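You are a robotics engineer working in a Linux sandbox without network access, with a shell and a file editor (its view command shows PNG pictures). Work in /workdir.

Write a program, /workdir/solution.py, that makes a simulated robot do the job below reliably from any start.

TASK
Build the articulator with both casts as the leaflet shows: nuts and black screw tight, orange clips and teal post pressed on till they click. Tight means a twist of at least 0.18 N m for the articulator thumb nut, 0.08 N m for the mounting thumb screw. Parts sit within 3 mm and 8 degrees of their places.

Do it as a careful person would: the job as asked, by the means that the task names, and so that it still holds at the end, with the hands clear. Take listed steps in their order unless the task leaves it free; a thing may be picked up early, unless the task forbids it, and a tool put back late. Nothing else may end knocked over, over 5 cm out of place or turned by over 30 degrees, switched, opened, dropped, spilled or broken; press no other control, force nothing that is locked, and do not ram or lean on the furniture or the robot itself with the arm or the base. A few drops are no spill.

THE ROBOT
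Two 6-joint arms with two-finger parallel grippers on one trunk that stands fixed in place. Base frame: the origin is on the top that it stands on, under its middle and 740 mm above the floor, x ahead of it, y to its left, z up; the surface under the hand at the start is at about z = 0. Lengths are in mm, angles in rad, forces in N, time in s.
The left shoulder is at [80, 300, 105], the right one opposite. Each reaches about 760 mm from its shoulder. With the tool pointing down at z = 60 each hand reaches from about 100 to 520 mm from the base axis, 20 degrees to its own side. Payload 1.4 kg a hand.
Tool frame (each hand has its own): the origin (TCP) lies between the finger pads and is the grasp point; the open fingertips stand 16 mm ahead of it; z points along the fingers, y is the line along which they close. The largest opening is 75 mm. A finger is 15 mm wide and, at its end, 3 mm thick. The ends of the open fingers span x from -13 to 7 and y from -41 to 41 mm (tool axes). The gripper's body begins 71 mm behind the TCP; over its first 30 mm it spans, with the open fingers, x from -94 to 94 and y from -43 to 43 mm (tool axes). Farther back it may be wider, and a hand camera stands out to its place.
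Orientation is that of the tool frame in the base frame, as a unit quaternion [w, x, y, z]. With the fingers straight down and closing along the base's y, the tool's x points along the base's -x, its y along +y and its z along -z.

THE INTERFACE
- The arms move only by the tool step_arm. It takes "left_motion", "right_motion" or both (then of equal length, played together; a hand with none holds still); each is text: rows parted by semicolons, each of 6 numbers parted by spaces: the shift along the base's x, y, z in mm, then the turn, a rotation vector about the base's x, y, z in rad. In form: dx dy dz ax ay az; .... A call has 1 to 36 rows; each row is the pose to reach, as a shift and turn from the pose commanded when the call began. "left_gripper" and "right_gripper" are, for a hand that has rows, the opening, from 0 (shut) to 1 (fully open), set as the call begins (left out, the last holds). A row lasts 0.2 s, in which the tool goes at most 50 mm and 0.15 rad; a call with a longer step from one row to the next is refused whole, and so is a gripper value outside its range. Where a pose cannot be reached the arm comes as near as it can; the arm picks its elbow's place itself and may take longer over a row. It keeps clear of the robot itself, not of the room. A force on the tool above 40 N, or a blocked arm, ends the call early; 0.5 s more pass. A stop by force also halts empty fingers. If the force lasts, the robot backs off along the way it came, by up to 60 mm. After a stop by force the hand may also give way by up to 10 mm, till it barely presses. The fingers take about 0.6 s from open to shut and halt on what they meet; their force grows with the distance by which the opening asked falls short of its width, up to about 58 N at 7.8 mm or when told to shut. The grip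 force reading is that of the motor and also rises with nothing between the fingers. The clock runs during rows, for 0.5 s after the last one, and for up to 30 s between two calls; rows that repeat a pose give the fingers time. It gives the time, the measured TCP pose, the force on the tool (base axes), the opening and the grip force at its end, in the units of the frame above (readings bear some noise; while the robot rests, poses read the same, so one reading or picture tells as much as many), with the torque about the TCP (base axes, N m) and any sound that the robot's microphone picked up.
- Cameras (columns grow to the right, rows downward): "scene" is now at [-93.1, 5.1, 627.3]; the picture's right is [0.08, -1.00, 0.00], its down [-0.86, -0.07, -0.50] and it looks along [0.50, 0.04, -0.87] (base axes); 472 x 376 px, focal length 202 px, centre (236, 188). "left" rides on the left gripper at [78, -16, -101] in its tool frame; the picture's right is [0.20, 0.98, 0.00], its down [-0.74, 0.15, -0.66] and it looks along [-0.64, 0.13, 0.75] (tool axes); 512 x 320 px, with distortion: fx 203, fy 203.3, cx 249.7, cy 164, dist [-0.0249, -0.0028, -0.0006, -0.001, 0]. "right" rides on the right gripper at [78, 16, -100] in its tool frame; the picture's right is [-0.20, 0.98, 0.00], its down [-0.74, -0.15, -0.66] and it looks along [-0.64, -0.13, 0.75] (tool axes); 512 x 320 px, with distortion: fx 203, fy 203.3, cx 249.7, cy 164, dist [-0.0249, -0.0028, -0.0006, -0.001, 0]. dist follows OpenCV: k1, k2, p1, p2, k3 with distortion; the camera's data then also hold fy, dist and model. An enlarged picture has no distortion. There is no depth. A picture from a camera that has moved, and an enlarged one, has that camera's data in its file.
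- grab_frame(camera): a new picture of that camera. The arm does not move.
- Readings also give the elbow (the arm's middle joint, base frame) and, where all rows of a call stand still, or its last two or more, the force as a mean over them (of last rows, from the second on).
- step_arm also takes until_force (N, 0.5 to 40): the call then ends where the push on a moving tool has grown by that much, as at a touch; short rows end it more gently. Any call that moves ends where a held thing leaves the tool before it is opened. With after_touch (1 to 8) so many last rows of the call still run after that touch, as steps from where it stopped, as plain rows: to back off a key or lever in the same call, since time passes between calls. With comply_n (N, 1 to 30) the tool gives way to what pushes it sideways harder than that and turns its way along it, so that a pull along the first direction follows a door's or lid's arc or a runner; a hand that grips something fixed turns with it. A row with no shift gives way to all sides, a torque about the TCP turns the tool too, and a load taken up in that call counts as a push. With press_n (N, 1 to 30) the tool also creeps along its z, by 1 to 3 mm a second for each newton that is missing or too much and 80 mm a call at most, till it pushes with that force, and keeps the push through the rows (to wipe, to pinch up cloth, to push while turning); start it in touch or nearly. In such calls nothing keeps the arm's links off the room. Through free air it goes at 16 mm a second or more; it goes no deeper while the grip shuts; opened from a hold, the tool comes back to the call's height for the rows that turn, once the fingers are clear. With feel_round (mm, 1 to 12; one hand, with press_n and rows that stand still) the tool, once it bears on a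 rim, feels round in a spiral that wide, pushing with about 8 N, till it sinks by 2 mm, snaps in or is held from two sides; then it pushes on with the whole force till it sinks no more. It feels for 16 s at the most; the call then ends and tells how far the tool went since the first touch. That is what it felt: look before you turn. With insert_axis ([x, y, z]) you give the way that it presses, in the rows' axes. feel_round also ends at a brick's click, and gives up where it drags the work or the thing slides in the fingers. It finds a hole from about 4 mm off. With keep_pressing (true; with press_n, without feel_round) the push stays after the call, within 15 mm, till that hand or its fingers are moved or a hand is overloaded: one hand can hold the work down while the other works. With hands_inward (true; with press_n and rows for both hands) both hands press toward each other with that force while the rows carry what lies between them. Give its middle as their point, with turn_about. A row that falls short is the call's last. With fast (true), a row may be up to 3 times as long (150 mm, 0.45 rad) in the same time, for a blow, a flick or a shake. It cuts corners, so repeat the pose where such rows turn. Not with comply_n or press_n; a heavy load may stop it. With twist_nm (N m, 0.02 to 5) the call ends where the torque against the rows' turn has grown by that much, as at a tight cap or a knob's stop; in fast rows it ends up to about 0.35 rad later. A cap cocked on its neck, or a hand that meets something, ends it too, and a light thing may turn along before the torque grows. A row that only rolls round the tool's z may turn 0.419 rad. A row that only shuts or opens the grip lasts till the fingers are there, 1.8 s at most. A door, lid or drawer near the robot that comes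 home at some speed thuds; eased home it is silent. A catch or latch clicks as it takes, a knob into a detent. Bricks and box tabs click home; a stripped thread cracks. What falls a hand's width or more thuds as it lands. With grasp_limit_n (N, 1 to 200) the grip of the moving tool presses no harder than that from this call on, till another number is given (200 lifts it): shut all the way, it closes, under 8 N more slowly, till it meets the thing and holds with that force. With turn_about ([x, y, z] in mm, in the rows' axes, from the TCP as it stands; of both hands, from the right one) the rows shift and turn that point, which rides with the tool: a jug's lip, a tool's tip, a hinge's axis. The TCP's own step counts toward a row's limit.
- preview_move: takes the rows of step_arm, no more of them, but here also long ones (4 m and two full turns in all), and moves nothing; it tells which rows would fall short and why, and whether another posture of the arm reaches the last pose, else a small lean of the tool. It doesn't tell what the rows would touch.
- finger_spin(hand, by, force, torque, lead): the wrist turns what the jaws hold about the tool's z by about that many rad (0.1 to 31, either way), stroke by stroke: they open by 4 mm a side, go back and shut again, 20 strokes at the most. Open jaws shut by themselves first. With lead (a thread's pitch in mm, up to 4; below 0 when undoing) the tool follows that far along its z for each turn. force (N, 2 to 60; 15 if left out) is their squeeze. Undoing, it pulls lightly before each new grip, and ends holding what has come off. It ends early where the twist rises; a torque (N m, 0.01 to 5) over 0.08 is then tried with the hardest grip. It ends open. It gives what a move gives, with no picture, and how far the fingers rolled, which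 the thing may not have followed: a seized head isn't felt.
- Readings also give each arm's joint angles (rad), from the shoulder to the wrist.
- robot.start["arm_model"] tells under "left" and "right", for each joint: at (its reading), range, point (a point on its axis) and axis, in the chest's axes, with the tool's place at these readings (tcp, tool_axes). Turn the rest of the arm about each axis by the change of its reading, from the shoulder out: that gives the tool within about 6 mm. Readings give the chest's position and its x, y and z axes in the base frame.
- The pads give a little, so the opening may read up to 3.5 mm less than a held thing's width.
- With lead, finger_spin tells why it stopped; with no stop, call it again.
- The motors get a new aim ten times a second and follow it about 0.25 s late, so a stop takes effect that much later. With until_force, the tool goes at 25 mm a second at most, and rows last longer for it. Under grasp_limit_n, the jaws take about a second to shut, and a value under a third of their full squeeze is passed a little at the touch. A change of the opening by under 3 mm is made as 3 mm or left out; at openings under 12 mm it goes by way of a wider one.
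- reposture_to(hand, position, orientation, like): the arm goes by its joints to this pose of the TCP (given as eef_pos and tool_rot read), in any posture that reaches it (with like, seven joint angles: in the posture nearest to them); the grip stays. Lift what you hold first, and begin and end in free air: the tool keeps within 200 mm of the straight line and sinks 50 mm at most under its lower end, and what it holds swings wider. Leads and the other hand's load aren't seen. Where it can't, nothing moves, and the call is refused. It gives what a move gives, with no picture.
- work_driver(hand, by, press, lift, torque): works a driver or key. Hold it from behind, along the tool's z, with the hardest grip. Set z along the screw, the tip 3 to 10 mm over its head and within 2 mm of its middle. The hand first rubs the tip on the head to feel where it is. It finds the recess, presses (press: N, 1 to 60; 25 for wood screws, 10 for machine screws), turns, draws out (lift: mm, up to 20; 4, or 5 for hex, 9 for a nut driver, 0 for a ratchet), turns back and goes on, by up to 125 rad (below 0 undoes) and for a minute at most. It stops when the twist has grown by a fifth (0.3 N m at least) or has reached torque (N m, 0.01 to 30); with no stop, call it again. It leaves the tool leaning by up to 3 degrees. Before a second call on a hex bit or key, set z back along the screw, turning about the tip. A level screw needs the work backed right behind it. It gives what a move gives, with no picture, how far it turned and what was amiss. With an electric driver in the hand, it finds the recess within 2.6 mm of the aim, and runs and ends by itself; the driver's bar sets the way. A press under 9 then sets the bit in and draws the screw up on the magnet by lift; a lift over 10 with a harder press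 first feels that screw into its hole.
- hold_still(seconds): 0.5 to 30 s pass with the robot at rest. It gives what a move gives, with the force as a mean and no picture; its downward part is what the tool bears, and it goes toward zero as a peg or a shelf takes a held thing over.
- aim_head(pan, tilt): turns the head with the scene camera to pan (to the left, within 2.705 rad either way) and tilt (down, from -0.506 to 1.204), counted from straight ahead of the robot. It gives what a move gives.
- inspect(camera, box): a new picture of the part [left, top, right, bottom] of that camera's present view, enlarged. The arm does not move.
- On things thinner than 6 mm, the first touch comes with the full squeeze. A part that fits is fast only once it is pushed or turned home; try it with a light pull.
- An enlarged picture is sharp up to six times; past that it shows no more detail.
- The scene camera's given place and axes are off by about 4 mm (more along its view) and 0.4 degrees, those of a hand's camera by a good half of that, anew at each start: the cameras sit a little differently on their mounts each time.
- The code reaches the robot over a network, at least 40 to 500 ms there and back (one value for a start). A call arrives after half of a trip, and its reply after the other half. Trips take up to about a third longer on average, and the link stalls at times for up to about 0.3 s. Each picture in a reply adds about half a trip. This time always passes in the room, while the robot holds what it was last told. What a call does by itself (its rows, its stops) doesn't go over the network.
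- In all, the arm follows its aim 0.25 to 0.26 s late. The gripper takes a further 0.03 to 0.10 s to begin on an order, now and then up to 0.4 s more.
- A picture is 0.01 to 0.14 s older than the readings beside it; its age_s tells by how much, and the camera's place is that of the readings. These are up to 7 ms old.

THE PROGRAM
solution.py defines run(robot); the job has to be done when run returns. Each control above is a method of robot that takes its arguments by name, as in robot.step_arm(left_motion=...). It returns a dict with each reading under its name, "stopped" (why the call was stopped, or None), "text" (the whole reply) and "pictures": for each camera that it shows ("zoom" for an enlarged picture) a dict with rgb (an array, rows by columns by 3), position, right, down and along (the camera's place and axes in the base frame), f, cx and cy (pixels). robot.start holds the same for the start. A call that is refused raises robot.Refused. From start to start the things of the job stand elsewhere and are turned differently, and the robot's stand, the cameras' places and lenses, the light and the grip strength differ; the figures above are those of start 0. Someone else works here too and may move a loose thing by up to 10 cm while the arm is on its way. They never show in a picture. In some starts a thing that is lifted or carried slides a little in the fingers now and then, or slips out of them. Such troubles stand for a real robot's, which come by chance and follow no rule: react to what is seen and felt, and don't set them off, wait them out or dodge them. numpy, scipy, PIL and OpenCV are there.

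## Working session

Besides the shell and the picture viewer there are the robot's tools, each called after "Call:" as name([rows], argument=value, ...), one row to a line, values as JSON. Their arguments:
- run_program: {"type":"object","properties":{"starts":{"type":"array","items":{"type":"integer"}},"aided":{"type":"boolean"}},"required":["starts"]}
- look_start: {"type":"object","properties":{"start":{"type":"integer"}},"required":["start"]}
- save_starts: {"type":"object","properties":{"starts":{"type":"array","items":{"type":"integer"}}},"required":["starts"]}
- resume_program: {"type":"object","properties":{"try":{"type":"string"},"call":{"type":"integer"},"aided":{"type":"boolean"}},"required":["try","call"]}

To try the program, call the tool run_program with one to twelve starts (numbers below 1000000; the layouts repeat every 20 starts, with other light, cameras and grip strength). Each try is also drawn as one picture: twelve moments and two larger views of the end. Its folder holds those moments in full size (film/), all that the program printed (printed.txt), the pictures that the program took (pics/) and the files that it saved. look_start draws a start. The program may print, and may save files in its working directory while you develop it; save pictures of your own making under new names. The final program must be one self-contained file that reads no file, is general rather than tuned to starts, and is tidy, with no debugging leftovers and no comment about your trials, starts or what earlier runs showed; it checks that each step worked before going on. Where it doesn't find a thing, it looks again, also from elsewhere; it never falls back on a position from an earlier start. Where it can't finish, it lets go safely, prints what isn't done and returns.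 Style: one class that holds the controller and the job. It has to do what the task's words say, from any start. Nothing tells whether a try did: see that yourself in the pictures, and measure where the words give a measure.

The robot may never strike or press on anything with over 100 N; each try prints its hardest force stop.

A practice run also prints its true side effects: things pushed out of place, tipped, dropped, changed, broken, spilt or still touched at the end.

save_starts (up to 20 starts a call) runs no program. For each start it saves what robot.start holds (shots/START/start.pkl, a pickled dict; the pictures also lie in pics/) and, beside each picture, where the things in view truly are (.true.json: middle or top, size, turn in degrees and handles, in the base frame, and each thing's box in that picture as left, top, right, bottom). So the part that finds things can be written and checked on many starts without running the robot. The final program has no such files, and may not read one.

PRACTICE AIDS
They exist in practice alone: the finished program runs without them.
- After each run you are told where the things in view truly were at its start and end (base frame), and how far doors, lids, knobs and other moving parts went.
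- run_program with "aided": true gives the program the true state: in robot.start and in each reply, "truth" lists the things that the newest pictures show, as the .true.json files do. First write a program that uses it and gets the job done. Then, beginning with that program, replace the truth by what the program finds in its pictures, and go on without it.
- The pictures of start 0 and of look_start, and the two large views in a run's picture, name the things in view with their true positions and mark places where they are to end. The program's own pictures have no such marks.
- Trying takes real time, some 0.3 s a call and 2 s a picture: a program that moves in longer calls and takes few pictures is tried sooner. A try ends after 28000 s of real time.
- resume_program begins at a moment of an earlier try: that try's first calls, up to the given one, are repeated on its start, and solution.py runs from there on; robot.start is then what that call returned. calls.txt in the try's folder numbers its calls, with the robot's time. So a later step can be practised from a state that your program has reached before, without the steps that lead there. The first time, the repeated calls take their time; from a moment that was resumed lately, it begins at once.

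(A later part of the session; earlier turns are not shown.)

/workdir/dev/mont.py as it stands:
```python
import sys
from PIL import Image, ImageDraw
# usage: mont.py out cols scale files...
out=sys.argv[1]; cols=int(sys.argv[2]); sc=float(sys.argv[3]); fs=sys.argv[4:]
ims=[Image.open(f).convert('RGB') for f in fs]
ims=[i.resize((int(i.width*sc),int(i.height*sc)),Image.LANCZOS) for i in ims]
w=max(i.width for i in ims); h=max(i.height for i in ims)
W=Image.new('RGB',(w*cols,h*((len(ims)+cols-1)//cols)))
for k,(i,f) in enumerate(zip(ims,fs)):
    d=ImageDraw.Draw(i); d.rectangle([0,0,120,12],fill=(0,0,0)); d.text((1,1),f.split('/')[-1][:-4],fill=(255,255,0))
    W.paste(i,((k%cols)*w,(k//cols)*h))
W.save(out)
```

```bash
cd /workdir && cat src/geo.py
```

```text
"""Builds the dental articulator with both casts, in the order of its leaflet.

Every thing is modelled as a few convex solids. One Kalman filter holds the poses of all things together
with the errors of both arms and of the cameras, and is corrected by fitting the models' outlines to the
edges in each picture. Lengths are in mm and angles in rad, unless a name or comment says degrees.
"""
from types import SimpleNamespace as Record

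import cv2
import numpy as np

DEG = np.pi / 180


# ---------------------------------------------------------------------------------------------- poses

def turn(vector):
    return cv2.Rodrigues(np.array(vector, float))[0]


def rotvec(rotation):
    return cv2.Rodrigues(np.ascontiguousarray(rotation[:3, :3]))[0].ravel()


def pose(shift=(0, 0, 0), rotation=np.eye(3)):
    result = np.eye(4)
    result[:3, :3], result[:3, 3] = rotation, shift
    return result


def twist(six):
    return pose(six[:3], turn(six[3:]))


def flat(x, y, z, yaw=0.0):
    return twist([x, y, z, 0, 0, yaw])


def up(height):
    return pose((0, 0, height))


def inverse(frame):
    return pose(-frame[:3, :3].T @ frame[:3, 3], frame[:3, :3].T)


def apply(frame, points):
    return np.asarray(points) @ frame[:3, :3].T + frame[:3, 3]


def skew(v):
    return np.array([[0, -v[2], v[1]], [v[2], 0, -v[0]], [-v[1], v[0], 0]])


def cross(a, b):
    return a[..., [1, 2, 0]] * b[..., [2, 0, 1]] - a[..., [2, 0, 1]] * b[..., [1, 2, 0]]


def adjoint(frame):
    """Carries a twist (shift, turn) from a frame's own axes into those of its parent."""
    result = np.zeros((6, 6))
    result[:3, :3] = result[3:, 3:] = frame[:3, :3]
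    result[:3, 3:] = skew(frame[:3, 3]) @ frame[:3, :3]
    return result


def norm(a):
    return np.linalg.norm(a, axis=-1)


def unit(a):
    return a / (norm(a)[..., None] + 1e-12)


def heading(frame):
    return np.arctan2(frame[1, 0], frame[0, 0])


def lean(frame):
    return np.arccos(np.clip(frame[2, 2], -1, 1))


def pointing_down(yaw, tilt):
    """Tool orientation with the fingers down, tilted toward the direction yaw, closing across it."""
    return turn([0, 0, yaw]) @ turn([0, -tilt, 0]) @ np.diag([-1.0, 1.0, -1.0])


# ---------------------------------------------------------------------------------------------- solids

def circle(radius, centre=(0, 0), corners=40):
    angles = (np.arange(corners) + 0.5) * 2 * np.pi / corners
    return centre + radius * np.c_[np.cos(angles), np.sin(angles)]


def mirrored(*half):
    return np.array(list(half) + [(x, -y) for x, y in half[::-1] if y], float)


def box(length, width, centre=(0, 0)):
    return mirrored((length / 2, width / 2), (-length / 2, width / 2)) + centre


def inset(polygon, depth):
    side = unit(np.roll(polygon, -1, 0) - polygon)
    after = np.c_[side[:, 1], -side[:, 0]]
    before = np.roll(after, 1, 0)
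    return polygon - depth * (after + before) / (1 + (after * before).sum(1))[:, None]


def rounded(polygon, radius):
    core = inset(polygon, radius)
    side = np.roll(core, -1, 0) - core
    after = np.arctan2(-side[:, 0], side[:, 1])
    before = np.roll(after, 1)
    angles = before[:, None] + np.linspace(0, 1, 4) * ((after - before) % (2 * np.pi))[:, None]
    return (core[:, None] + radius * np.dstack([np.cos(angles), np.sin(angles)])).reshape(-1, 2)


def loft(rings, frame=np.eye(4), seen=True, joined=None):
    """A convex solid through rings (polygon, height). It hides what is behind it; its outline is looked
    for in pictures if seen, apart from the rim of a joined end (0: bottom, 1: top)."""
    grid = apply(frame, [np.c_[polygon, np.full(len(polygon), z)] for polygon, z in rings])
    levels, corners = grid.shape[:2]
    following = np.roll(grid, -1, 1)
    walls = cross(following[1:] - grid[:-1], grid[1:] - following[:-1]).reshape(-1, 3)
    normals = unit(np.vstack([walls, -frame[:3, 2], frame[:3, 2]]))
    vertices = grid.reshape(-1, 3)
    vertex = np.arange(levels * corners).reshape(levels, corners)
    wall, cap = vertex[:-1], len(walls)
    edges = np.vstack([
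        np.c_[vertex.ravel(), np.roll(vertex, -1, 1).ravel(),
              np.r_[np.full(corners, cap), wall.ravel()], np.r_[wall.ravel(), np.full(corners, cap + 1)]],
        np.c_[wall.ravel(), vertex[1:].ravel(), wall.ravel(), np.roll(wall, 1, 1).ravel()]])
    along = [np.linspace(vertices[a], vertices[b], 1 + int(norm(vertices[a] - vertices[b]) / 5), False)
             for a, b in edges[:, :2]]
    points = np.vstack(along)
    points = points[np.unique(np.round(points / 2.5), axis=0, return_index=True)[1]]
    if joined is not None:
        edges = edges[(edges[:, 2:] != cap + joined).all(1)]
    return Record(vertices=vertices, normals=normals, offsets=(vertices @ normals.T).max(0), edges=edges,
                  points=points, solid=True, seen=seen)


def prism(polygon, bottom, top, lower_bevel=0.0, upper_bevel=0.0, **options):
    rings = [(inset(polygon, lower_bevel), bottom)] if lower_bevel else []
    rings += [(polygon, bottom + lower_bevel), (polygon, top - upper_bevel)]
    rings += [(inset(polygon, upper_bevel), top)] if upper_bevel else []
    return loft(rings, **options)


def peg(centre, radius, bottom, shoulder, top, tip_radius):
    profile = [(radius, bottom), (radius, shoulder), (tip_radius, top)]
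    return loft([(circle(r, centre, 20), z) for r, z in profile], joined=0)


def mark(polygon, height):
    """An outline drawn on an upward face, such as the rim of a hole."""
    index = np.arange(len(polygon))
    return Record(vertices=np.c_[polygon, np.full(len(polygon), height)], normals=np.array([[0, 0, 1.0]]),
                  offsets=np.array([height]), edges=np.c_[index, np.roll(index, -1), 0 * index, 0 * index],
                  points=np.zeros((0, 3)), solid=False, seen=True)


def shape(*solids):
    points = np.vstack([solid.points for solid in solids])
    return Record(solids=solids, points=points, low=points.min(0), high=points.max(0))


def depth_outside(body, points):
    """How far the nearest of some points, given in the body's frame, lies outside it; 50 at most."""
    near = points[((points > body.low - 25) & (points < body.high + 25)).all(1)]
    if not len(near):
        return 50.0
    return min((near @ s.normals.T - s.offsets).max(1).min() for s in body.solids if s.solid)


def gap(first, first_pose, second, second_pose):
    relative = inverse(first_pose) @ second_pose
    middle = apply(relative, (second.low + second.high) / 2)
    if norm(middle - np.clip(middle, first.low, first.high)) > norm(second.high - second.low) / 2 + 25:
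        return 50.0
    return min(depth_outside(first, apply(relative, second.points)),
               depth_outside(second, apply(inverse(relative), first.points)))


def gripper_shape(opening, camera):
    """Fingers, sliders, body and camera of a hand, in its tool frame."""
    sections = [(-52.0, 5.7, -65.2, 3.6, 23.8, 19.6), (-12.8, 5.2, -29.9, 0.7, 7.6, 2.5),
                (14.0, 4.9, -7.0, 0.0, 2.85, 3.25)]
    solids = []
    for side in (1, -1):
        rings = []
        for z, front, back, inner, front_outer, back_outer in sections:
            ring = np.array([(front, inner), (front, front_outer), (back, back_outer), (back, inner)])
            rings.append((((ring + [0, opening / 2]) * [1, side])[::side], z))
        solids += [loft(rings[:2], seen=False), loft(rings[1:], joined=0),
                   prism(box(78, 32, (-32, side * (opening / 2 + 13))), -76, -52, seen=False)]
    return shape(*solids, prism(box(104, 90, (-43, 0)), -135, -66, seen=False),
                 prism(box(30, 30), -30, -2, frame=camera, seen=False))


def link_shape(length, radius):
    return shape(prism(circle(radius, corners=8), -radius / 2, length + radius / 2, seen=False))


# ---------------------------------------------------------------------------------------------- pictures

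def project(view, points):
    """Pixels of points that are given in the camera's frame."""
    depth = np.maximum(points[..., 2], 1e-3)
    x, y = points[..., 0] / depth, points[..., 1] / depth
    if view.distortion is not None:
        k1, k2, p1, p2 = view.distortion[:4]
        r = np.minimum(x * x + y * y, 3.0)
        radial = 1 + k1 * r + k2 * r * r
        x, y = (x * radial + 2 * p1 * x * y + p2 * (r + 2 * x * x),
                y * radial + 2 * p2 * x * y + p1 * (r + 2 * y * y))
    return np.stack([x, y], -1) * view.focal + view.centre


def in_view(view, points, pixels):
    return ((points[..., 2] > 20) & (norm(points[..., :2]) < 1.7 * points[..., 2])
            & (pixels > 3).all(-1) & (pixels < view.size - 4).all(-1))


def sample(image, pixels):
    listed = pixels.reshape(-1, 2).astype(np.float32)
    padded = np.vstack([listed, np.zeros((1000 - len(listed) % 1000, 2), np.float32)]).reshape(-1, 1000, 2)
    values = cv2.remap(image, padded, None, cv2.INTER_LINEAR, borderMode=cv2.BORDER_REPLICATE)
    return values.reshape((-1,) + image.shape[2:])[:len(listed)].reshape(pixels.shape[:-1] + image.shape[2:])


def make_view(picture, camera):
    rgb = np.asarray(picture["rgb"], np.float32)
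    return Record(camera=camera, rgb=rgb, size=np.array(rgb.shape[1::-1]), distortion=picture.get("dist"),
                  focal=np.array([picture["f"], picture.get("fy", picture["f"])]),
                  centre=np.array([picture["cx"], picture["cy"]]) - 0.5,
                  image=cv2.GaussianBlur(22 * np.sqrt(rgb + 10), (0, 0), 0.6), gradients={}, hits={})


def camera_pose(picture):
    u, _, vt = np.linalg.svd(np.c_[picture["right"], picture["down"], picture["along"]])
    return pose(picture["position"], u @ vt)


def hidden(points, bodies):
    """Which points (camera frame) lie behind one of the bodies, each a shape and its pose there."""
    result = np.zeros(len(points), bool)
    reach = norm(points)
    for body, frame in bodies:
        middle = apply(frame, (body.low + body.high) / 2)
        near = norm(cross(points, middle)) < reach * norm(body.high - body.low) / 2
        back = inverse(frame)
        for solid in body.solids:
            index = np.flatnonzero(near & ~result)
            if not solid.solid or not len(index):
                continue
            rate = points[index] @ back[:3, :3].T @ solid.normals.T
            crossing = (solid.offsets - 0.05 - solid.normals @ back[:3, 3]) / np.where(rate, rate, 1e-9)
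            enters = np.where(rate < 0, crossing, 0).max(1)
            leaves = np.where(rate >= 0, crossing, 1).min(1)
            result[index[(enters > 0) & (enters < leaves) & (enters < 0.999)]] = True
    return result


def outline(view, body, frame, spacing):
    """Points (camera frame) along a body's outline, with the outward normal of each in the picture."""
    eye = inverse(frame)[:3, 3]
    rows = [np.zeros((0, 9))]
    for solid in body.solids:
        if not solid.seen:
            continue
        facing = (solid.normals @ eye > solid.offsets)[solid.edges[:, 2:]]
        edges = solid.edges[facing[:, 0] != facing[:, 1] if solid.solid else facing[:, 0]]
        vertices = apply(frame, solid.vertices)
        a, b = vertices[edges[:, 0]], vertices[edges[:, 1]]
        apparent = norm(cross(unit(a + b), b - a)) / np.maximum(np.maximum(a[:, 2], b[:, 2]), 60)
        ends = np.r_[0, np.cumsum(apparent * view.focal[0] / spacing)]
        places = np.arange(0.5, ends[-1])
        k = np.searchsorted(ends, places) - 1
        points = a[k] + ((places - ends[k]) / np.diff(ends)[k])[:, None] * (b - a)[k]
        rows.append(np.c_[points, unit(b - a)[k], unit(points - vertices.mean(0))])
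    points, along, outward = np.split(np.vstack(rows), 3, 1)
    pixels = project(view, points)
    normals = unit(project(view, points + 0.01 * along) - pixels)[:, ::-1] * [1, -1]
    normals *= np.where(((project(view, points + 0.01 * outward) - pixels) * normals).sum(1) < 0, -1, 1)[:, None]
    keep = in_view(view, points, pixels)
    return points[keep], normals[keep]


def find_edges(view, pixels, normals, reach):
    """Offset along its normal from each pixel to the likeliest edge within its reach, and its strength."""
    span = np.ceil(reach.max()) + 1.5
    steps = np.arange(-span, span + 0.1, 0.5)
    line = pixels[:, None] + steps[:, None] * normals[:, None]
    beside = 1.2 * normals[:, None, ::-1] * [1, -1]
    colours = sample(view.image, np.stack([line - beside, line, line + beside])).mean(0)
    strength, steps = norm(colours[:, 4:] - colours[:, :-4]), steps[3:-3]
    left, middle, right = strength[:, :-2], strength[:, 1:-1], strength[:, 2:]
    distance = np.abs(steps) / reach[:, None]
    merit = np.sqrt(middle) * np.exp(-0.8 * distance ** 2) * (middle >= left) * (middle > right) * (distance <= 1)
    best = np.arange(len(pixels)), merit.argmax(1)
    bend = np.minimum(left[best] - 2 * middle[best] + right[best], -1e-6)
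    offsets = steps[best[1]] + np.clip(0.25 * (left[best] - right[best]) / bend, -0.25, 0.25)
    return offsets, middle[best] * (merit[best] > 0)


def edge_score(view, pixels, normals, blur):
    """From 0 to 1: how well outlines (last two axes of pixels) lie on edges that run the same way."""
    if blur not in view.gradients:
        smooth = cv2.GaussianBlur(view.image, (0, 0), blur)
        gx, gy = (cv2.Sobel(smooth, cv2.CV_32F, *order) * blur / 8 for order in ((1, 0), (0, 1)))
        view.gradients[blur] = np.dstack([(gx * gx).sum(2), (gx * gy).sum(2), (gy * gy).sum(2)])
    weights = np.c_[normals[:, 0] ** 2, 2 * normals[:, 0] * normals[:, 1], normals[:, 1] ** 2]
    strength = np.sqrt(np.maximum((sample(view.gradients[blur], pixels) * weights).sum(-1), 0))
    inside = (pixels > 0).all(-1) & (pixels < view.size).all(-1)
    return np.where(inside, strength / (strength + 10), 0.25).mean(-1)


def support(hits, things, unseen=0.0):
    """The share of some things' outlines that a fit found on edges."""
    flags = np.concatenate([hits.get(thing.name, []) for thing in things])
    return flags.mean() if len(flags) >= 14 else unseen


def blueness(rgb):
    return np.log(rgb[..., 2] + 12) - np.log(rgb[..., 0] + 12)


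def tints(rgb, reference):
    """Colours as red against green, blue against green and lightness, all relative to a reference."""
    ratio = np.log(rgb + 12) - np.log(reference + 12)
    return np.stack([ratio[..., 0] - ratio[..., 1], ratio[..., 2] - ratio[..., 1], ratio.mean(-1)], -1)
```

```bash
cd /workdir && sed -n 294,400p runs/024_start21*/printed.txt | cut -c1-200; echo; grep -nE "stroke|roll|twist|step_arm|SNAP|placed|Giving|REFIT" runs/024_start22*/printed.txt | sed -n 8,90p | cut -c1-160
```

```text
[808 1523s]   roll: part z 93.6 tool off [-0.2 -0.1  0. ] base [236.92  83.43  -0.43]
[810 1530s]   roll: part z 93.6 tool off [ 0.   0.7 -0.6] base [236.92  83.43  -0.43]
[814 1537s]   roll: part z 93.1 tool off [ 0.4 -0.4  0.7] base [236.9   83.34  -0.4 ]
[816 1544s]   roll: part z 93.1 tool off [-0.5 -0.2 -0.4] base [236.9   83.34  -0.4 ]
[820 1550s]   roll: part z 92.5 tool off [ 0.5 -0.  -0.2] base [236.89  83.34  -0.43]
[822 1559s]   roll: part z 92.5 tool off [ 0.1 -0.9  0.3] base [236.89  83.34  -0.43]
[826 1567s]   roll: part z 91.3 tool off [ 0.1 -0.1  0.3] base [236.84  83.64  -0.57]
[828 1574s]   roll: part z 91.3 tool off [-0.6  0.6  0.1] base [236.84  83.64  -0.57]
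[832 1580s]   roll: part z 91.3 tool off [ 0.3  0.7 -0.4] base [236.9   83.49  -0.44]
[833 1585s] step_arm {'stopped': 'stopped in row 10 (left hand): the torque grew by the amount asked; the commanded pose is now the measured one'}
[836 1588s]   roll: part z 91.4 tool off [ 0.4 -0.4 -0.3] base [236.85  83.35  -0.39]
[838 1592s]     twist 0.14 0.07 J6 -16.8 25.5
[839 1593s]     twist 0.17 0.13 J6 -18.3 25.5
[840 1594s]     twist 0.13 0.14 J6 -19.6 25.5
[841 1595s]     twist 0.2 0.14 J6 -21.0 25.5
[842 1596s]     twist 0.18 0.13 J6 -22.5 25.5
[843 1597s]     twist 0.16 0.12 J6 -24.2 25.5
[844 1598s]     twist 0.23 0.12 J6 -25.8 25.5
[845 1599s]     twist 0.38 0.21 J6 -26.3 25.5
[864 1621s] arm [-0.4   0.26 93.76  0.02  0.07 -0.71]
[866 1621s]   misfit 0.48 [-0.2  0.4  0.5] [-0.2  0.2  0.8]
[866 1621s] placed thumb screw (17) [ -0.6    0.55  91.05  -0.     0.35 -89.89] base [236.7   82.74   8.01   0.01  -0.02  -0.28]
[866 1621s] SNAP end
The articulator is built.
real clock 00:54:57
real time 3131 cpu 121

44:[149 292s] placed thumb nut (4) [73.38 59.03 95.69  0.23  0.18 59.96] base [241.61  89.46   8.01  -0.    -0.03   0.15]
45:[149 292s] stroke left 90 -150
46:[158 316s]   roll: part z 95.3 tool off [ 0.1 -1.6  1.3] base [241.34  89.63   0.11]
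47:[160 332s]   roll: part z 95.3 tool off [-0.2 -0.1 -0.8] base [241.34  89.63   0.11]
48:[164 343s]   roll: part z 94.0 tool off [ 1.7 -1.4  1. ] base [241.2   89.69   0.13]
49:[166 357s]   roll: part z 94.0 tool off [1.1 1.  0.1] base [241.2   89.69   0.13]
50:[170 368s]   roll: part z 92.4 tool off [ 0.3 -0.4 -0.2] base [241.19  89.71   0.12]
51:[172 383s]   roll: part z 92.4 tool off [0.4 0.1 0.2] base [241.19  89.71   0.12]
52:[176 396s]   roll: part z 90.7 tool off [ 1.3  0.3 -0. ] base [241.18  89.74   0.11]
53:[178 408s]   roll: part z 90.7 tool off [ 0.6 -0.5 -0.4] base [241.18  89.74   0.11]
54:[182 421s]   roll: part z 89.2 tool off [ 0.9 -0.2  0.3] base [241.14  89.8    0.12]
55:[184 433s]   roll: part z 89.2 tool off [-1.2 -0.9 -0. ] base [241.14  89.8    0.12]
56:[185 440s] step_arm {'stopped': 'stopped in row 21 (left hand): the held thing left the tool; the commanded pose is now the measured one'}
58:[188 445s]   roll: part z 87.6 tool off [4.8 4.8 1. ] base [241.17  89.97  -0.12]
59:[190 449s]     twist -0.03 -0.1 J6 103.8 26.0
60:[191 450s]     twist 0.12 -0.08 J6 98.5 25.2
61:[192 451s]     twist 0.11 -0.01 J6 94.0 24.9
62:[193 452s]     twist 0.22 0.05 J6 90.2 24.9
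63:[194 454s]     twist 0.31 0.07 J6 86.7 24.9
64:[195 455s]     twist 0.34 0.13 J6 83.8 24.9
65:[196 456s]     twist 0.44 0.1 J6 80.7 24.9
66:[197 457s]     twist 0.43 0.1 J6 77.4 24.9
67:[198 458s] step_arm {'stopped': 'stopped in row 1 (left hand): the held thing left the tool; the commanded pose is now the measured one'}
68:[198 458s]     twist 0.01 -0.07 J6 73.0 0.0
69:[200 462s]   roll: part z 87.6 tool off [12.4 12.2 -0.1] base [241.17  89.97  -0.12]
70:[201 464s]   roll: part z 87.6 tool off [-3.4 -0.5  0.4] base [241.17  89.97  -0.12]
71:[202 469s] step_arm {'stopped': 'stopped in row 13 (left hand): the held thing left the tool; the commanded pose is now the measured one'}
73:[205 473s]   roll: part z 87.6 tool off [-4.4  1.6  0.2] base [241.18  90.23  -0.11]
74:[207 477s]     twist 0.2 0.06 J6 106.7 26.9
75:[208 478s]     twist 0.15 0.06 J6 103.1 26.9
76:[209 479s]     twist 0.06 0.01 J6 98.8 26.6
77:[210 480s]     twist 0.0 -0.09 J6 93.4 25.8
78:[211 482s]     twist 0.04 -0.03 J6 88.7 25.2
79:[212 483s]     twist 0.33 0.11 J6 85.6 24.9
80:[213 484s]     twist 0.3 0.17 J6 83.2 24.9
81:[214 485s]     twist 0.65 0.21 J6 81.2 25.2
82:[215 486s]     twist 0.54 0.21 J6 79.3 25.2
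83:[216 487s]     twist 0.69 0.24 J6 77.7 25.2
84:[217 488s]     twist 0.7 0.24 J6 76.1 25.2
85:[218 489s]     twist 0.61 0.29 J6 75.1 25.2
86:[219 490s]     twist 0.6 0.29 J6 74.1 25.2
87:[220 491s]     twist 0.6 0.3 J6 73.1 25.5
88:[221 492s]     twist 0.57 0.25 J6 71.6 25.5
89:[222 493s]     twist 0.69 0.25 J6 70.1 25.8
90:[223 494s]     twist 0.6 0.21 J6 68.1 25.8
91:[224 496s]     twist 0.61 0.18 J6 65.9 26.0
92:[225 497s]     twist 0.48 0.17 J6 63.5 26.3
93:[226 498s]     twist 0.42 0.16 J6 61.0 26.3
94:[227 499s]     twist 0.02 0.01 J6 56.8 19.0
95:[228 500s] step_arm {'stopped': 'stopped in row 1 (left hand): the held thing left the tool; the commanded pose is now the measured one'}
96:[228 500s]     twist 0.04 -0.13 J6 54.1 0.0
97:[230 503s]   roll: part z 87.6 tool off [12.2 11.3  0.8] base [241.18  90.23  -0.11]
98:[231 506s]   roll: part z 87.6 tool off [ 0.5 -0.  -0.4] base [241.18  90.23  -0.11]
99:[232 510s] step_arm {'stopped': 'stopped in row 14 (left hand): the held thing left the tool; the commanded pose is now the measured one'}
101:[235 514s]   roll: part z 87.8 tool off [0.  0.3 0.3] base [241.33  90.4   -0.21]
102:[237 519s]     twist 0.39 0.24 J6 109.4 26.6
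103:[238 520s]     twist 0.54 0.23 J6 107.7 26.6
104:[239 521s]     twist 0.29 0.22 J6 105.8 26.6
105:[240 522s]     twist 0.45 0.19 J6 103.6 26.9
106:[241 523s]     twist 0.34 0.2 J6 101.6 26.9
107:[242 524s]     twist 0.4 0.15 J6 98.9 26.9
108:[243 525s]     twist 0.26 0.15 J6 96.2 26.9
109:[244 526s]     twist 0.22 0.09 J6 92.8 26.9
110:[245 527s]     twist 0.16 0.06 J6 89.2 26.6
111:[246 528s]     twist 0.01 -0.01 J6 84.7 26.3
112:[247 529s]     twist -0.08 -0.05 J6 79.7 25.2
113:[248 530s]     twist 0.29 0.06 J6 76.0 24.9
114:[249 531s]     twist 0.47 0.21 J6 74.1 24.9
115:[250 532s]     twist 0.72 0.25 J6 72.6 25.2
116:[251 534s]     twist 0.64 0.26 J6 71.2 25.2
117:[252 535s]     twist 0.71 0.29 J6 70.2 25.2
118:[253 536s]     twist 0.58 0.29 J6 69.2 25.2
119:[254 537s]     twist 0.49 0.26 J6 67.8 25.5
120:[255 538s]     twist 0.53 0.26 J6 66.4 25.5
121:[256 539s]     twist 0.53 0.24 J6 64.8 25.8
122:[257 540s]     twist 0.47 0.23 J6 63.1 25.8
123:[258 541s]     twist 0.4 0.18 J6 60.8 26.0
124:[259 542s]     twist 0.5 0.21 J6 58.8 26.0
125:[260 543s]     twist -0.09 0.05 J6 55.0 23.5
126:[261 544s] step_arm {'stopped': 'stopped in row 1 (left hand): the held thing left the tool; the commanded pose is now the measured one'}
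127:[261 544s]     twist 0.01 -0.12 J6 52.8 0.0
128:[263 548s]   roll: part z 87.8 tool off [11.7 11.5 -0.6] base [241.33  90.4   -0.21]
129:[264 550s]   roll: part z 87.8 tool off [-4.7 -0.4  0.7] base [241.33  90.4   -0.21]
```

```bash
cd /workdir && grep -nE "stroke|roll|twist|step_arm|SNAP|placed|Giving|REFIT" runs/024_start23*/printed.txt | sed -n 8,170p | cut -c1-160
```

```text
51:[174 314s] placed thumb nut (4) [73.27 59.19 95.87  0.15  0.08 74.7 ] base [233.48  86.26   8.02  -0.01  -0.04   0.49]
52:[174 314s] stroke left 88 -152
53:[183 336s]   roll: part z 95.3 tool off [ 1.4 -2.7  1.4] base [233.39  86.29   0.41]
54:[185 350s]   roll: part z 95.3 tool off [ 0.3  0.4 -0.9] base [233.39  86.29   0.41]
55:[189 361s]   roll: part z 94.0 tool off [ 1.1 -1.5 -0.7] base [233.32  86.33   0.43]
56:[191 371s]   roll: part z 94.0 tool off [ 0.9 -0.1 -0.8] base [233.32  86.33   0.43]
57:[195 384s]   roll: part z 92.4 tool off [-0.4 -1.  -0. ] base [233.29  86.32   0.43]
58:[196 390s] step_arm {'stopped': 'stopped in row 16 (left hand): the torque grew by the amount asked; the commanded pose is now the measured one'}
59:[199 394s]   roll: part z 91.7 tool off [-1.3 -1.   0.3] base [233.29  86.31   0.42]
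60:[201 397s]     twist 0.03 0.09 J6 112.4 26.0
61:[202 398s]     twist 0.03 0.09 J6 109.1 25.1
62:[203 399s]     twist 0.03 0.08 J6 105.6 25.1
63:[204 400s]     twist 0.07 0.05 J6 101.8 25.1
64:[205 401s]     twist 0.08 0.03 J6 97.8 25.1
65:[206 401s]     twist 0.05 0.03 J6 93.8 24.9
66:[207 402s]     twist 0.03 0.05 J6 90.0 25.1
67:[208 403s]     twist 0.09 0.07 J6 86.4 25.1
68:[209 404s]     twist 0.08 0.02 J6 82.2 24.9
69:[210 405s]     twist 0.08 0.01 J6 78.0 24.9
70:[211 406s]     twist 0.07 0.04 J6 74.1 24.9
71:[212 406s]     twist 0.04 0.03 J6 70.1 24.9
72:[213 407s]     twist 0.04 0.0 J6 65.8 24.9
73:[214 408s]     twist 0.05 0.04 J6 61.8 24.9
74:[215 409s]     twist 0.03 0.05 J6 58.0 24.9
75:[216 410s]     twist 0.04 0.02 J6 53.9 24.9
76:[218 412s]   roll: part z 91.7 tool off [ 1.3  1.4 -0.1] base [233.29  86.31   0.42]
77:[221 415s]   roll: part z 91.2 tool off [ 0.2 -0.5  0.1] base [233.25  86.32   0.44]
78:[223 428s]   roll: part z 91.2 tool off [ 0.3  1.5 -0.6] base [233.25  86.32   0.44]
79:[227 440s]   roll: part z 89.7 tool off [-0.5 -0.3 -0.5] base [233.22  86.33   0.46]
80:[228 448s] step_arm {'stopped': 'stopped in row 22 (left hand): the torque grew by the amount asked; the commanded pose is now the measured one'}
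81:[231 453s]   roll: part z 88.4 tool off [ 0.1 -0.4 -1.2] base [233.21  86.39   0.48]
82:[233 456s]     twist 0.02 0.08 J6 112.3 26.2
83:[234 457s]     twist 0.06 0.06 J6 108.6 26.2
84:[235 458s]     twist 0.03 0.09 J6 105.2 26.0
85:[236 459s]     twist 0.01 0.08 J6 101.8 26.0
86:[237 460s]     twist 0.03 0.09 J6 98.5 26.0
87:[238 460s]     twist 0.02 0.08 J6 95.1 25.1
88:[239 461s]     twist 0.03 0.08 J6 91.6 25.1
89:[240 462s]     twist 0.03 0.08 J6 88.1 24.9
90:[241 463s]     twist 0.02 0.08 J6 84.6 24.9
91:[242 464s]     twist 0.11 0.09 J6 81.3 24.9
92:[243 465s]     twist 0.06 0.04 J6 77.4 24.9
93:[244 466s]     twist 0.03 0.07 J6 73.8 24.9
94:[245 466s]     twist 0.02 0.08 J6 70.3 24.9
95:[246 467s]     twist 0.04 0.09 J6 67.0 24.9
96:[247 468s]     twist 0.05 0.08 J6 63.5 24.9
97:[248 469s]     twist 0.06 0.08 J6 60.1 24.9
98:[249 470s]     twist 0.04 0.07 J6 56.5 24.9
99:[250 471s]     twist 0.04 0.09 J6 53.1 24.9
100:[252 473s]   roll: part z 88.4 tool off [-0.5  0.9 -1.3] base [233.21  86.39   0.48]
101:[255 476s]   roll: part z 88.1 tool off [ 1.2 -1.6 -0.3] base [233.21  86.62   0.58]
102:[257 487s]   roll: part z 88.1 tool off [ 0.1 -0.3 -0.3] base [233.21  86.62   0.58]
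103:[258 492s] step_arm {'stopped': 'stopped in row 16 (left hand): the held thing left the tool; the commanded pose is now the measured one'}
104:[261 495s]   roll: part z 87.5 tool off [1.2 0.9 0.3] base [233.13  86.67   0.52]
105:[263 499s]     twist 0.4 0.15 J6 112.4 26.4
106:[264 500s]     twist 0.45 0.17 J6 110.0 26.4
107:[265 500s]     twist 0.55 0.22 J6 108.1 26.4
108:[266 501s]     twist 0.4 0.25 J6 106.6 26.4
109:[267 502s]     twist 0.33 0.23 J6 104.9 26.4
110:[268 503s]     twist 0.61 0.26 J6 103.5 26.4
111:[269 504s]     twist 0.43 0.27 J6 102.3 26.4
112:[270 505s]     twist 0.51 0.28 J6 101.1 26.4
113:[271 506s]     twist 0.5 0.28 J6 100.0 26.4
114:[272 506s]     twist 0.47 0.27 J6 98.7 26.6
115:[273 507s]     twist 0.56 0.24 J6 97.2 26.8
116:[274 508s]     twist 0.37 0.25 J6 95.6 26.8
117:[275 509s]     twist 0.36 0.2 J6 93.6 26.8
118:[276 510s]     twist 0.32 0.17 J6 91.2 26.8
119:[277 511s]     twist 0.21 0.15 J6 88.6 26.8
120:[278 512s]     twist 0.21 0.09 J6 85.2 26.6
121:[279 512s]     twist 0.14 0.07 J6 81.7 26.4
122:[280 513s]     twist -0.14 -0.08 J6 76.4 25.5
123:[281 514s]     twist 0.04 0.04 J6 72.4 25.1
124:[282 515s]     twist 0.4 0.15 J6 69.8 24.9
125:[283 516s]     twist 0.42 0.26 J6 68.4 24.9
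126:[284 516s]     twist 0.58 0.29 J6 67.4 24.9
127:[285 517s]     twist 0.51 0.31 J6 66.6 24.9
128:[286 518s]     twist 0.73 0.31 J6 65.8 25.1
129:[287 519s]     twist 0.44 0.35 J6 65.4 25.1
131:[291 522s] placed thumb nut (4) [74.22 60.17 87.35  0.04  0.67 75.05] base [233.1   86.64   8.01  -0.01  -0.05   0.4 ]
132:[291 522s] SNAP 4
139:[317 565s] placed thumb nut (5) [ 73.84 -60.45  95.65   0.01  -0.16  59.87] base [233.07  86.65   8.02  -0.    -0.04   0.43]
140:[317 565s] stroke left 72 -168
141:[325 585s]   roll: part z 95.2 tool off [-0.1  0.3  1. ] base [233.04  86.6    0.46]
142:[327 598s]   roll: part z 95.2 tool off [-0.1 -0.7 -1.2] base [233.04  86.6    0.46]
143:[331 608s]   roll: part z 93.7 tool off [-2.2 -1.4 -0.8] base [233.06  86.57   0.49]
144:[333 618s]   roll: part z 93.7 tool off [ 0.1  1.  -0.1] base [233.06  86.57   0.49]
145:[337 629s]   roll: part z 92.3 tool off [-0.8 -0.5 -0.5] base [233.07  86.56   0.47]
146:[339 643s]   roll: part z 92.3 tool off [ 0.4  1.1 -0.1] base [233.07  86.56   0.47]
147:[343 657s]   roll: part z 90.7 tool off [-1.4 -0.8  0.9] base [233.09  86.59   0.44]
148:[345 667s]   roll: part z 90.7 tool off [ 0.6 -0.7  0.1] base [233.09  86.59   0.44]
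149:[349 678s]   roll: part z 89.1 tool off [-0.7 -0.9 -0.1] base [233.13  86.52   0.47]
150:[351 688s]   roll: part z 89.1 tool off [-0.   0.5 -1. ] base [233.13  86.52   0.47]
151:[352 692s] step_arm {'stopped': 'stopped in row 11 (left hand): the torque grew by the amount asked; the commanded pose is now the measured one'}
152:[355 694s]   roll: part z 88.1 tool off [-0.4  0.9 -2. ] base [233.17  86.55   0.47]
153:[357 698s]     twist 0.06 0.02 J6 111.6 25.1
154:[358 699s]     twist 0.05 0.04 J6 107.7 25.1
155:[359 700s]     twist 0.03 -0.0 J6 103.3 25.1
156:[360 700s]     twist 0.07 0.03 J6 99.3 25.1
157:[361 701s]     twist 0.05 0.04 J6 95.4 25.1
158:[362 702s]     twist 0.09 0.02 J6 91.3 25.1
159:[363 703s]     twist 0.05 0.04 J6 87.3 25.1
160:[364 704s]     twist 0.1 0.02 J6 83.2 25.1
161:[365 705s]     twist 0.05 0.03 J6 79.1 25.1
162:[366 706s]     twist 0.06 0.03 J6 75.1 25.1
163:[367 706s]     twist 0.07 0.07 J6 71.5 25.1
164:[368 707s]     twist 0.07 0.03 J6 67.5 25.1
165:[369 708s]     twist 0.05 0.03 J6 63.4 25.1
166:[370 709s]     twist 0.04 0.02 J6 59.3 25.1
167:[371 710s]     twist 0.09 0.02 J6 55.1 25.1
168:[373 712s]   roll: part z 88.1 tool off [-1.3  0.2 -0.8] base [233.17  86.55   0.47]
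169:[374 715s]   roll: part z 88.1 tool off [-1.5  1.1 -2.2] base [233.17  86.55   0.47]
170:[375 720s] step_arm {'stopped': 'stopped in row 13 (left hand): the held thing left the tool; the commanded pose is now the measured one'}
171:[378 723s]   roll: part z 87.7 tool off [ 1.7  0.5 -1.8] base [233.16  86.46   0.43]
172:[380 726s]     twist 0.49 0.13 J6 112.9 25.1
173:[381 727s]     twist 0.38 0.15 J6 110.2 25.1
174:[382 728s]     twist 0.41 0.16 J6 107.7 25.1
175:[383 729s]     twist 0.53 0.24 J6 106.1 25.1
176:[384 730s]     twist 0.52 0.25 J6 104.6 25.1
177:[385 730s]     twist 0.62 0.24 J6 103.0 25.1
178:[386 731s]     twist 0.79 0.27 J6 101.8 25.1
179:[387 732s]     twist 0.59 0.28 J6 100.6 25.1
180:[388 733s]     twist 0.57 0.28 J6 99.4 25.1
181:[389 734s]     twist 0.51 0.29 J6 98.4 25.1
182:[390 735s]     twist 0.53 0.28 J6 97.3 25.3
183:[391 736s]     twist 0.63 0.31 J6 96.5 25.3
184:[392 736s]     twist 0.67 0.28 J6 95.3 25.3
185:[393 737s]     twist 0.64 0.3 J6 94.4 25.3
186:[394 738s]     twist 0.67 0.32 J6 93.7 25.3
187:[395 739s]     twist 0.66 0.31 J6 92.8 25.3
188:[396 740s]     twist 0.63 0.3 J6 91.9 25.3
189:[397 741s]     twist 0.61 0.29 J6 90.9 25.3
190:[398 742s]     twist 0.7 0.27 J6 89.6 25.5
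191:[399 742s]     twist 0.56 0.25 J6 88.2 25.5
192:[400 743s]     twist 0.78 0.23 J6 86.4 25.5
193:[401 744s]     twist 0.57 0.25 J6 84.9 25.5
194:[402 745s]     twist 0.6 0.26 J6 83.5 25.5
195:[403 746s]     twist 0.31 0.05 J6 79.7 25.5
196:[404 747s]     twist 0.71 0.21 J6 77.7 25.5
197:[405 748s]     twist 0.42 0.17 J6 75.3 25.5
198:[406 749s]     twist 0.53 0.19 J6 73.1 25.5
199:[407 750s]     twist 0.59 0.15 J6 70.5 25.5
200:[408 750s]     twist 0.61 0.12 J6 67.5 25.5
201:[409 751s]     twist 0.46 0.16 J6 65.0 25.5
202:[410 752s]     twist 0.57 0.22 J6 63.1 25.5
203:[411 753s]     twist 0.32 0.1 J6 59.9 25.5
204:[412 754s]     twist 0.66 0.18 J6 57.6 25.5
205:[413 754s]     twist 0.37 0.19 J6 55.4 25.5
206:[415 757s]   roll: part z 87.7 tool off [-6.1  4.8  0.6] base [233.16  86.46   0.43]
207:[416 760s]   roll: part z 87.7 tool off [-3.4  6.4 -2. ] base [233.16  86.46   0.43]
208:[417 763s] step_arm {'stopped': 'stopped in row 13 (left hand): the held thing left the tool; the commanded pose is now the measured one'}
210:[419 766s] REFIT base False mat:87 bas:14 sle1:100 bri3:33 thu5:83 cli14:85 lef:100 [233.2   86.45   8.02  -0.    -0.04   0.44]
211:[420 766s]   roll: part z 87.7 tool off [28.   5.3  1.4] base [233.2   86.45   0.44]
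212:[422 771s]     twist 0.02 -0.13 J6 109.4 0.0
213:[423 772s]     twist 0.01 -0.13 J6 103.5 0.0
214:[424 773s]     twist 0.05 -0.13 J6 97.6 0.0
215:[425 773s]     twist 0.02 -0.16 J6 91.4 0.0
216:[426 774s]     twist 0.05 -0.12 J6 85.6 0.0
217:[427 775s]     twist 0.02 -0.11 J6 79.9 0.0
218:[428 776s]     twist 0.03 -0.15 J6 73.8 0.0
219:[429 777s]     twist 0.05 -0.15 J6 67.7 0.0
220:[430 778s]     twist 0.07 -0.13 J6 61.8 0.0
221:[431 779s]     twist 0.01 -0.12 J6 56.1 0.0
```

```bash
cd /workdir && ls runs/024_start21 | grep -v -E "^(snap_|ov_)" ; ls runs/024_start21/film | head -20; ls runs/*/log.pkl; head -c 1500 runs/024_start21/calls.txt; echo; cat src/x_t.py src/x_s.py
```

```text
calls.txt
film
film.png
pics
printed.txt
solution.py
start.pkl
00_0s.png
01_51s.png
02_95s.png
03_157s.png
04_263s.png
05_381s.png
06_597s.png
07_778s.png
08_952s.png
09_1135s.png
10_1331s.png
11_1636s.png
runs/004_start0/log.pkl
runs/005_start0/log.pkl
runs/006_start1/log.pkl
runs/007_start1/log.pkl
runs/009_start0/log.pkl
1 1.2 s aim_head
2 1.4 s grab_frame
3 2.1 s grab_frame
4 2.5 s inspect
5 8.0 s inspect
6 11.1 s inspect
7 13.1 s inspect
8 15.4 s step_arm
9 19.7 s step_arm
10 20.0 s grab_frame
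11 23.3 s inspect
12 30.7 s step_arm
13 30.9 s grab_frame
14 33.1 s inspect
15 41.6 s step_arm
16 43.0 s step_arm
17 43.2 s grab_frame
18 44.6 s inspect
19 46.3 s step_arm
20 50.7 s step_arm
21 50.9 s grab_frame
22 52.8 s inspect
23 58.0 s step_arm
24 58.3 s grab_frame
25 59.7 s inspect
26 68.1 s step_arm
27 69.4 s step_arm
28 69.7 s grab_frame
29 70.4 s inspect
30 76.9 s step_arm
31 82.7 s step_arm
32 82.9 s grab_frame
33 83.5 s inspect
34 86.2 s step_arm
35 86.5 s grab_frame
36 87.0 s inspect
37 88.6 s step_arm
38 91.9 s step_arm
39 92.2 s grab_frame
40 92.7 s inspect
41 95.0 s step_arm
42 100.5 s step_arm
43 100.8 s grab_frame
44 101.3 s inspect
45 104.0 s step_arm
46 104.3 s grab_frame
47 104.8 s inspect
48 107.6 s step_arm
49 112.3 s step_arm
50 112.6 s grab_frame
51 113.1 s inspect
52 114.6 s step_arm
53 116.4 s step_arm
54 116.6 s grab_frame
55 117.1 s inspect
56 122.0 s step_arm
57 127.8 s step_arm
58 128.0 s grab_frame
59 128.5 s inspect
60 131.5 s step_arm
61 131.7 s grab_frame
62 132.2 s inspect
63 133.8 s step_arm
64 137.0 s step_arm
65 137.2 s grab_frame
66 137.7 s inspect
67 139.9 s step_arm
68 144.8 s step_arm
69 145.1 s grab_frame
70 145.6 s inspect
71 148.3 s step_arm
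72 148.6 s grab_frame
73 149.1 s inspect
74 151.8 s step_arm
75 156.6 s step_arm
76 156.9 s grab_frame
77 157.4 s insp

def tq(b): return np.array(b.log[-1][2]['left_ft_torque']), b.log[-1][2]['left_wrist_force'], b.log[-1][2]['left_grip_force']
def experiment(b):
    part = b.parts[3]; hand = b.hands[0]
    cen = apply(b.where(b.base), [74, 60, 108]); T = b.where(hand); T[:3, 3] = cen
    b.drive(hand, [b.aimed(hand)], 40, rest=2)
    T = pose(cen) @ flat(0, 0, 0, 70 * DEG) @ pose(-cen) @ T
    b.glide(hand, T)
    b.drive(hand, [b.aimed(hand)], 0, rest=6, grasp_limit_n=200)
    j0 = hand.joints[5]
    for k in range(1, 16):
        G = pose(cen) @ flat(0, 0, 0, -4 * k * DEG) @ pose(-cen) @ T
        b.drive(hand, [b.solve(hand, G, b.aimed(hand))[0]], rest=1)
        b.say(k * 4, 'J6', round((hand.joints[5] - j0) / DEG, 2), 'lag', (hand.aim - hand.joints) / DEG, tq(b), hand.width)
        if k % 5 == 0:
            b.loosen(b.base, (1, 1, 0), (0, 0, 1)); b.picture(hand.camera); b.say('base', fmt(b.where(b.base))[[0, 1, 5]])

def experiment(b):
    b.done = 16; part = b.parts[16]; hand = b.hands[0]
    for k in range(2):
        b.nudge(); b.look_at(hand, b.upper_arm); b.say('arm', fmt(b.relative(b.upper_arm, b.base)[0]))
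    look = b.look_at
    def la(h, p, *a):
        r = look(h, p, *a); b.say('arm', fmt(b.relative(b.upper_arm, b.base)[0]), (inverse(b.where(b.base)) @ b.seat(b.parts[15]))[1, 3]); return r
    b.look_at = la
    b.straighten(hand, 40)
    b.snapshot('s')
    c = apply(b.where(b.base) @ part.place, [0, 0, 35]); y0 = heading(b.where(hand)) + np.pi
    part.kind.torque = 0.55
    b.say(b.tighten(part, hand, c, y0 - np.arange(0, 80, 8) * DEG))
    b.nudge(); b.look_at(hand, b.upper_arm)
    b.straighten(hand, 40)
```

```bash
cd /workdir && grep -hE "  pic " runs/024_start21/printed.txt | cut -c1-260; echo; grep -hE "  pic " runs/024_start22/printed.txt | head -12 | cut -c1-260; echo;  grep -hE "  pic " runs/024_start23/printed.txt | head -12 | cut -c1-260
```

```text
[129 253s]   pic r 203  [ 0.7 -0.1 -0.5  0.   0.  -0.1] mat:97 bas:47 hol:89 sle2:95 bri3:87 thu4:85 upp12:91 cli13:90 cli14:100 pos15:100 inc16:76  inhand [-0.  0. -0.  0.  0.  0.]
[390 795s]   pic r 203  [-0.1 -0.3 -0.3  0.1  0.2 -0.1] mat:92 low8:95 upp10:96 upp11:0 rig:97 LOST ['upper plate (11)'] 
[412 832s]   pic r 203  [-0.   0.1 -0.   0.1 -0.1  0.1] mat:97 bas:51 sle1:80 bri3:76 low6:94 low8:88 upp10:96 rig:100  
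[416 838s]   pic r 203  [-0.2  0.1 -0.3  0.1  0.  -0. ] mat:87 bas:50 sle1:65 bri3:70 thu5:78 low8:97 upp10:93  
[488 982s]   pic r 203  [-0.1 -0.1  0.1 -0.   0.  -0.1] mat:97 wax9:54 rig:100  
[489 982s]   pic r 852  [-0.  0. -0.  0.  0.  0.] wax9:49 rig:100  
[568 1111s]   pic r 203  [ 0.1 -0.3 -0.3  0.1  0.1 -0. ] mat:98 bas:84 sle1:84 bri3:54 pin7:100 low8:97 wax9:88 upp10:94 upp11:80 upp12:75 cli13:95 cli14:95 pos15:93 rig:97  

[132 271s]   pic r 203  [ 0.1 -0.1 -0.2  0.   0.  -0. ] mat:88 bas:47 sle2:95 bri3:89 thu4:79 cli13:100 cli14:100 pos15:100 inc16:71  inhand [-0.  -0.  -0.1  0.  -0.  -0.2]
[135 275s]   pic r 203  [ 0.5  0.3 -0.4 -0.1  0.1 -0. ] mat:91 bas:47 sle2:100 bri3:89 thu4:79 cli13:95 cli14:95 pos15:100 inc16:75  inhand [-0.1  0.  -0.1  0.   0.1 -0. ]
[138 279s]   pic r 203  [ 0.2 -0.1 -0.   0.   0.   0.1] mat:90 bas:52 sle2:95 bri3:89 thu4:79 cli13:100 cli14:100 pos15:100 inc16:71  inhand [-0.   0.  -0.   0.1  0.1 -0.1]
[187 445s]   pic l 203  [-0.6  0.2  0.1  0.   0.1 -0.2] mat:100 bas:41 bri3:88 thu4:90 cli13:100 pos15:100 lef:100  
[204 473s]   pic l 203  [ 0.5 -0.3 -0.5  0.1 -0.   0.1] mat:100 bas:30 bri3:90 thu4:97 pos15:100 lef:100  
[234 514s]   pic l 203  [-0.4  0.1 -0.2  0.  -0.1 -0.1] mat:100 bas:32 bri3:91 thu4:100 cli13:100 pos15:100 lef:97  
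[267 558s]   pic l 203  [ 0.4 -0.1 -0.9  0.1 -0.2  0.1] mat:97 bas:32 bri3:86 thu4:97 cli13:100 pos15:100 lef:100  
[297 601s]   pic l 203  [-0.2 -0.2 -0.2  0.  -0.1 -0. ] mat:97 bas:30 bri3:92 thu4:95 pos15:100 lef:100  
[315 631s]   pic l 203  [-0.1 -0.4 -0.2  0.  -0.1 -0. ] mat:97 bas:28 bri3:92 thu4:95 cli13:94 pos15:100 lef:100  
[326 654s]   pic l 203  [-0.2 -0.1  0.2 -0.  -0.1 -0. ] mat:96 bas:36 bri3:90 thu4:86 cli13:94 pos15:100 lef:100  
[333 663s]   pic l 203  [ 1.1 -1.  -0.2  0.  -0.1  0.2] mat:97 bas:32 bri3:88 thu4:100 cli13:100 pos15:92 lef:100  
[750 1284s]   pic l 1177  [-0.1 -0.1  0.2 -0.   0.   0. ] bas:47 bri3:80 thu5:99 lef:100  

[113 210s]   pic r 203  [ 0.4  1.3  2.7 -0.2  0.1  0. ] mat:100 thu4:0 thu5:97 pin7:100 upp10:100 upp11:85 rig:95 LOST ['thumb nut (4)'] 
[419 766s]   pic l 203  [-2.6  0.6  1.1 -0.1 -0.1 -0.5] mat:87 bas:19 sle1:14 bri3:37 thu5:21 cli14:85 lef:100  
```

```bash
cd /workdir && python3 dev/mont.py /tmp/m.png 2 1 runs/024_start21/ov_0129.jpg runs/024_start21/ov_0412.jpg runs/024_start22/ov_0135.jpg runs/024_start22/ov_0204.jpg
```

```text
(no output)
```

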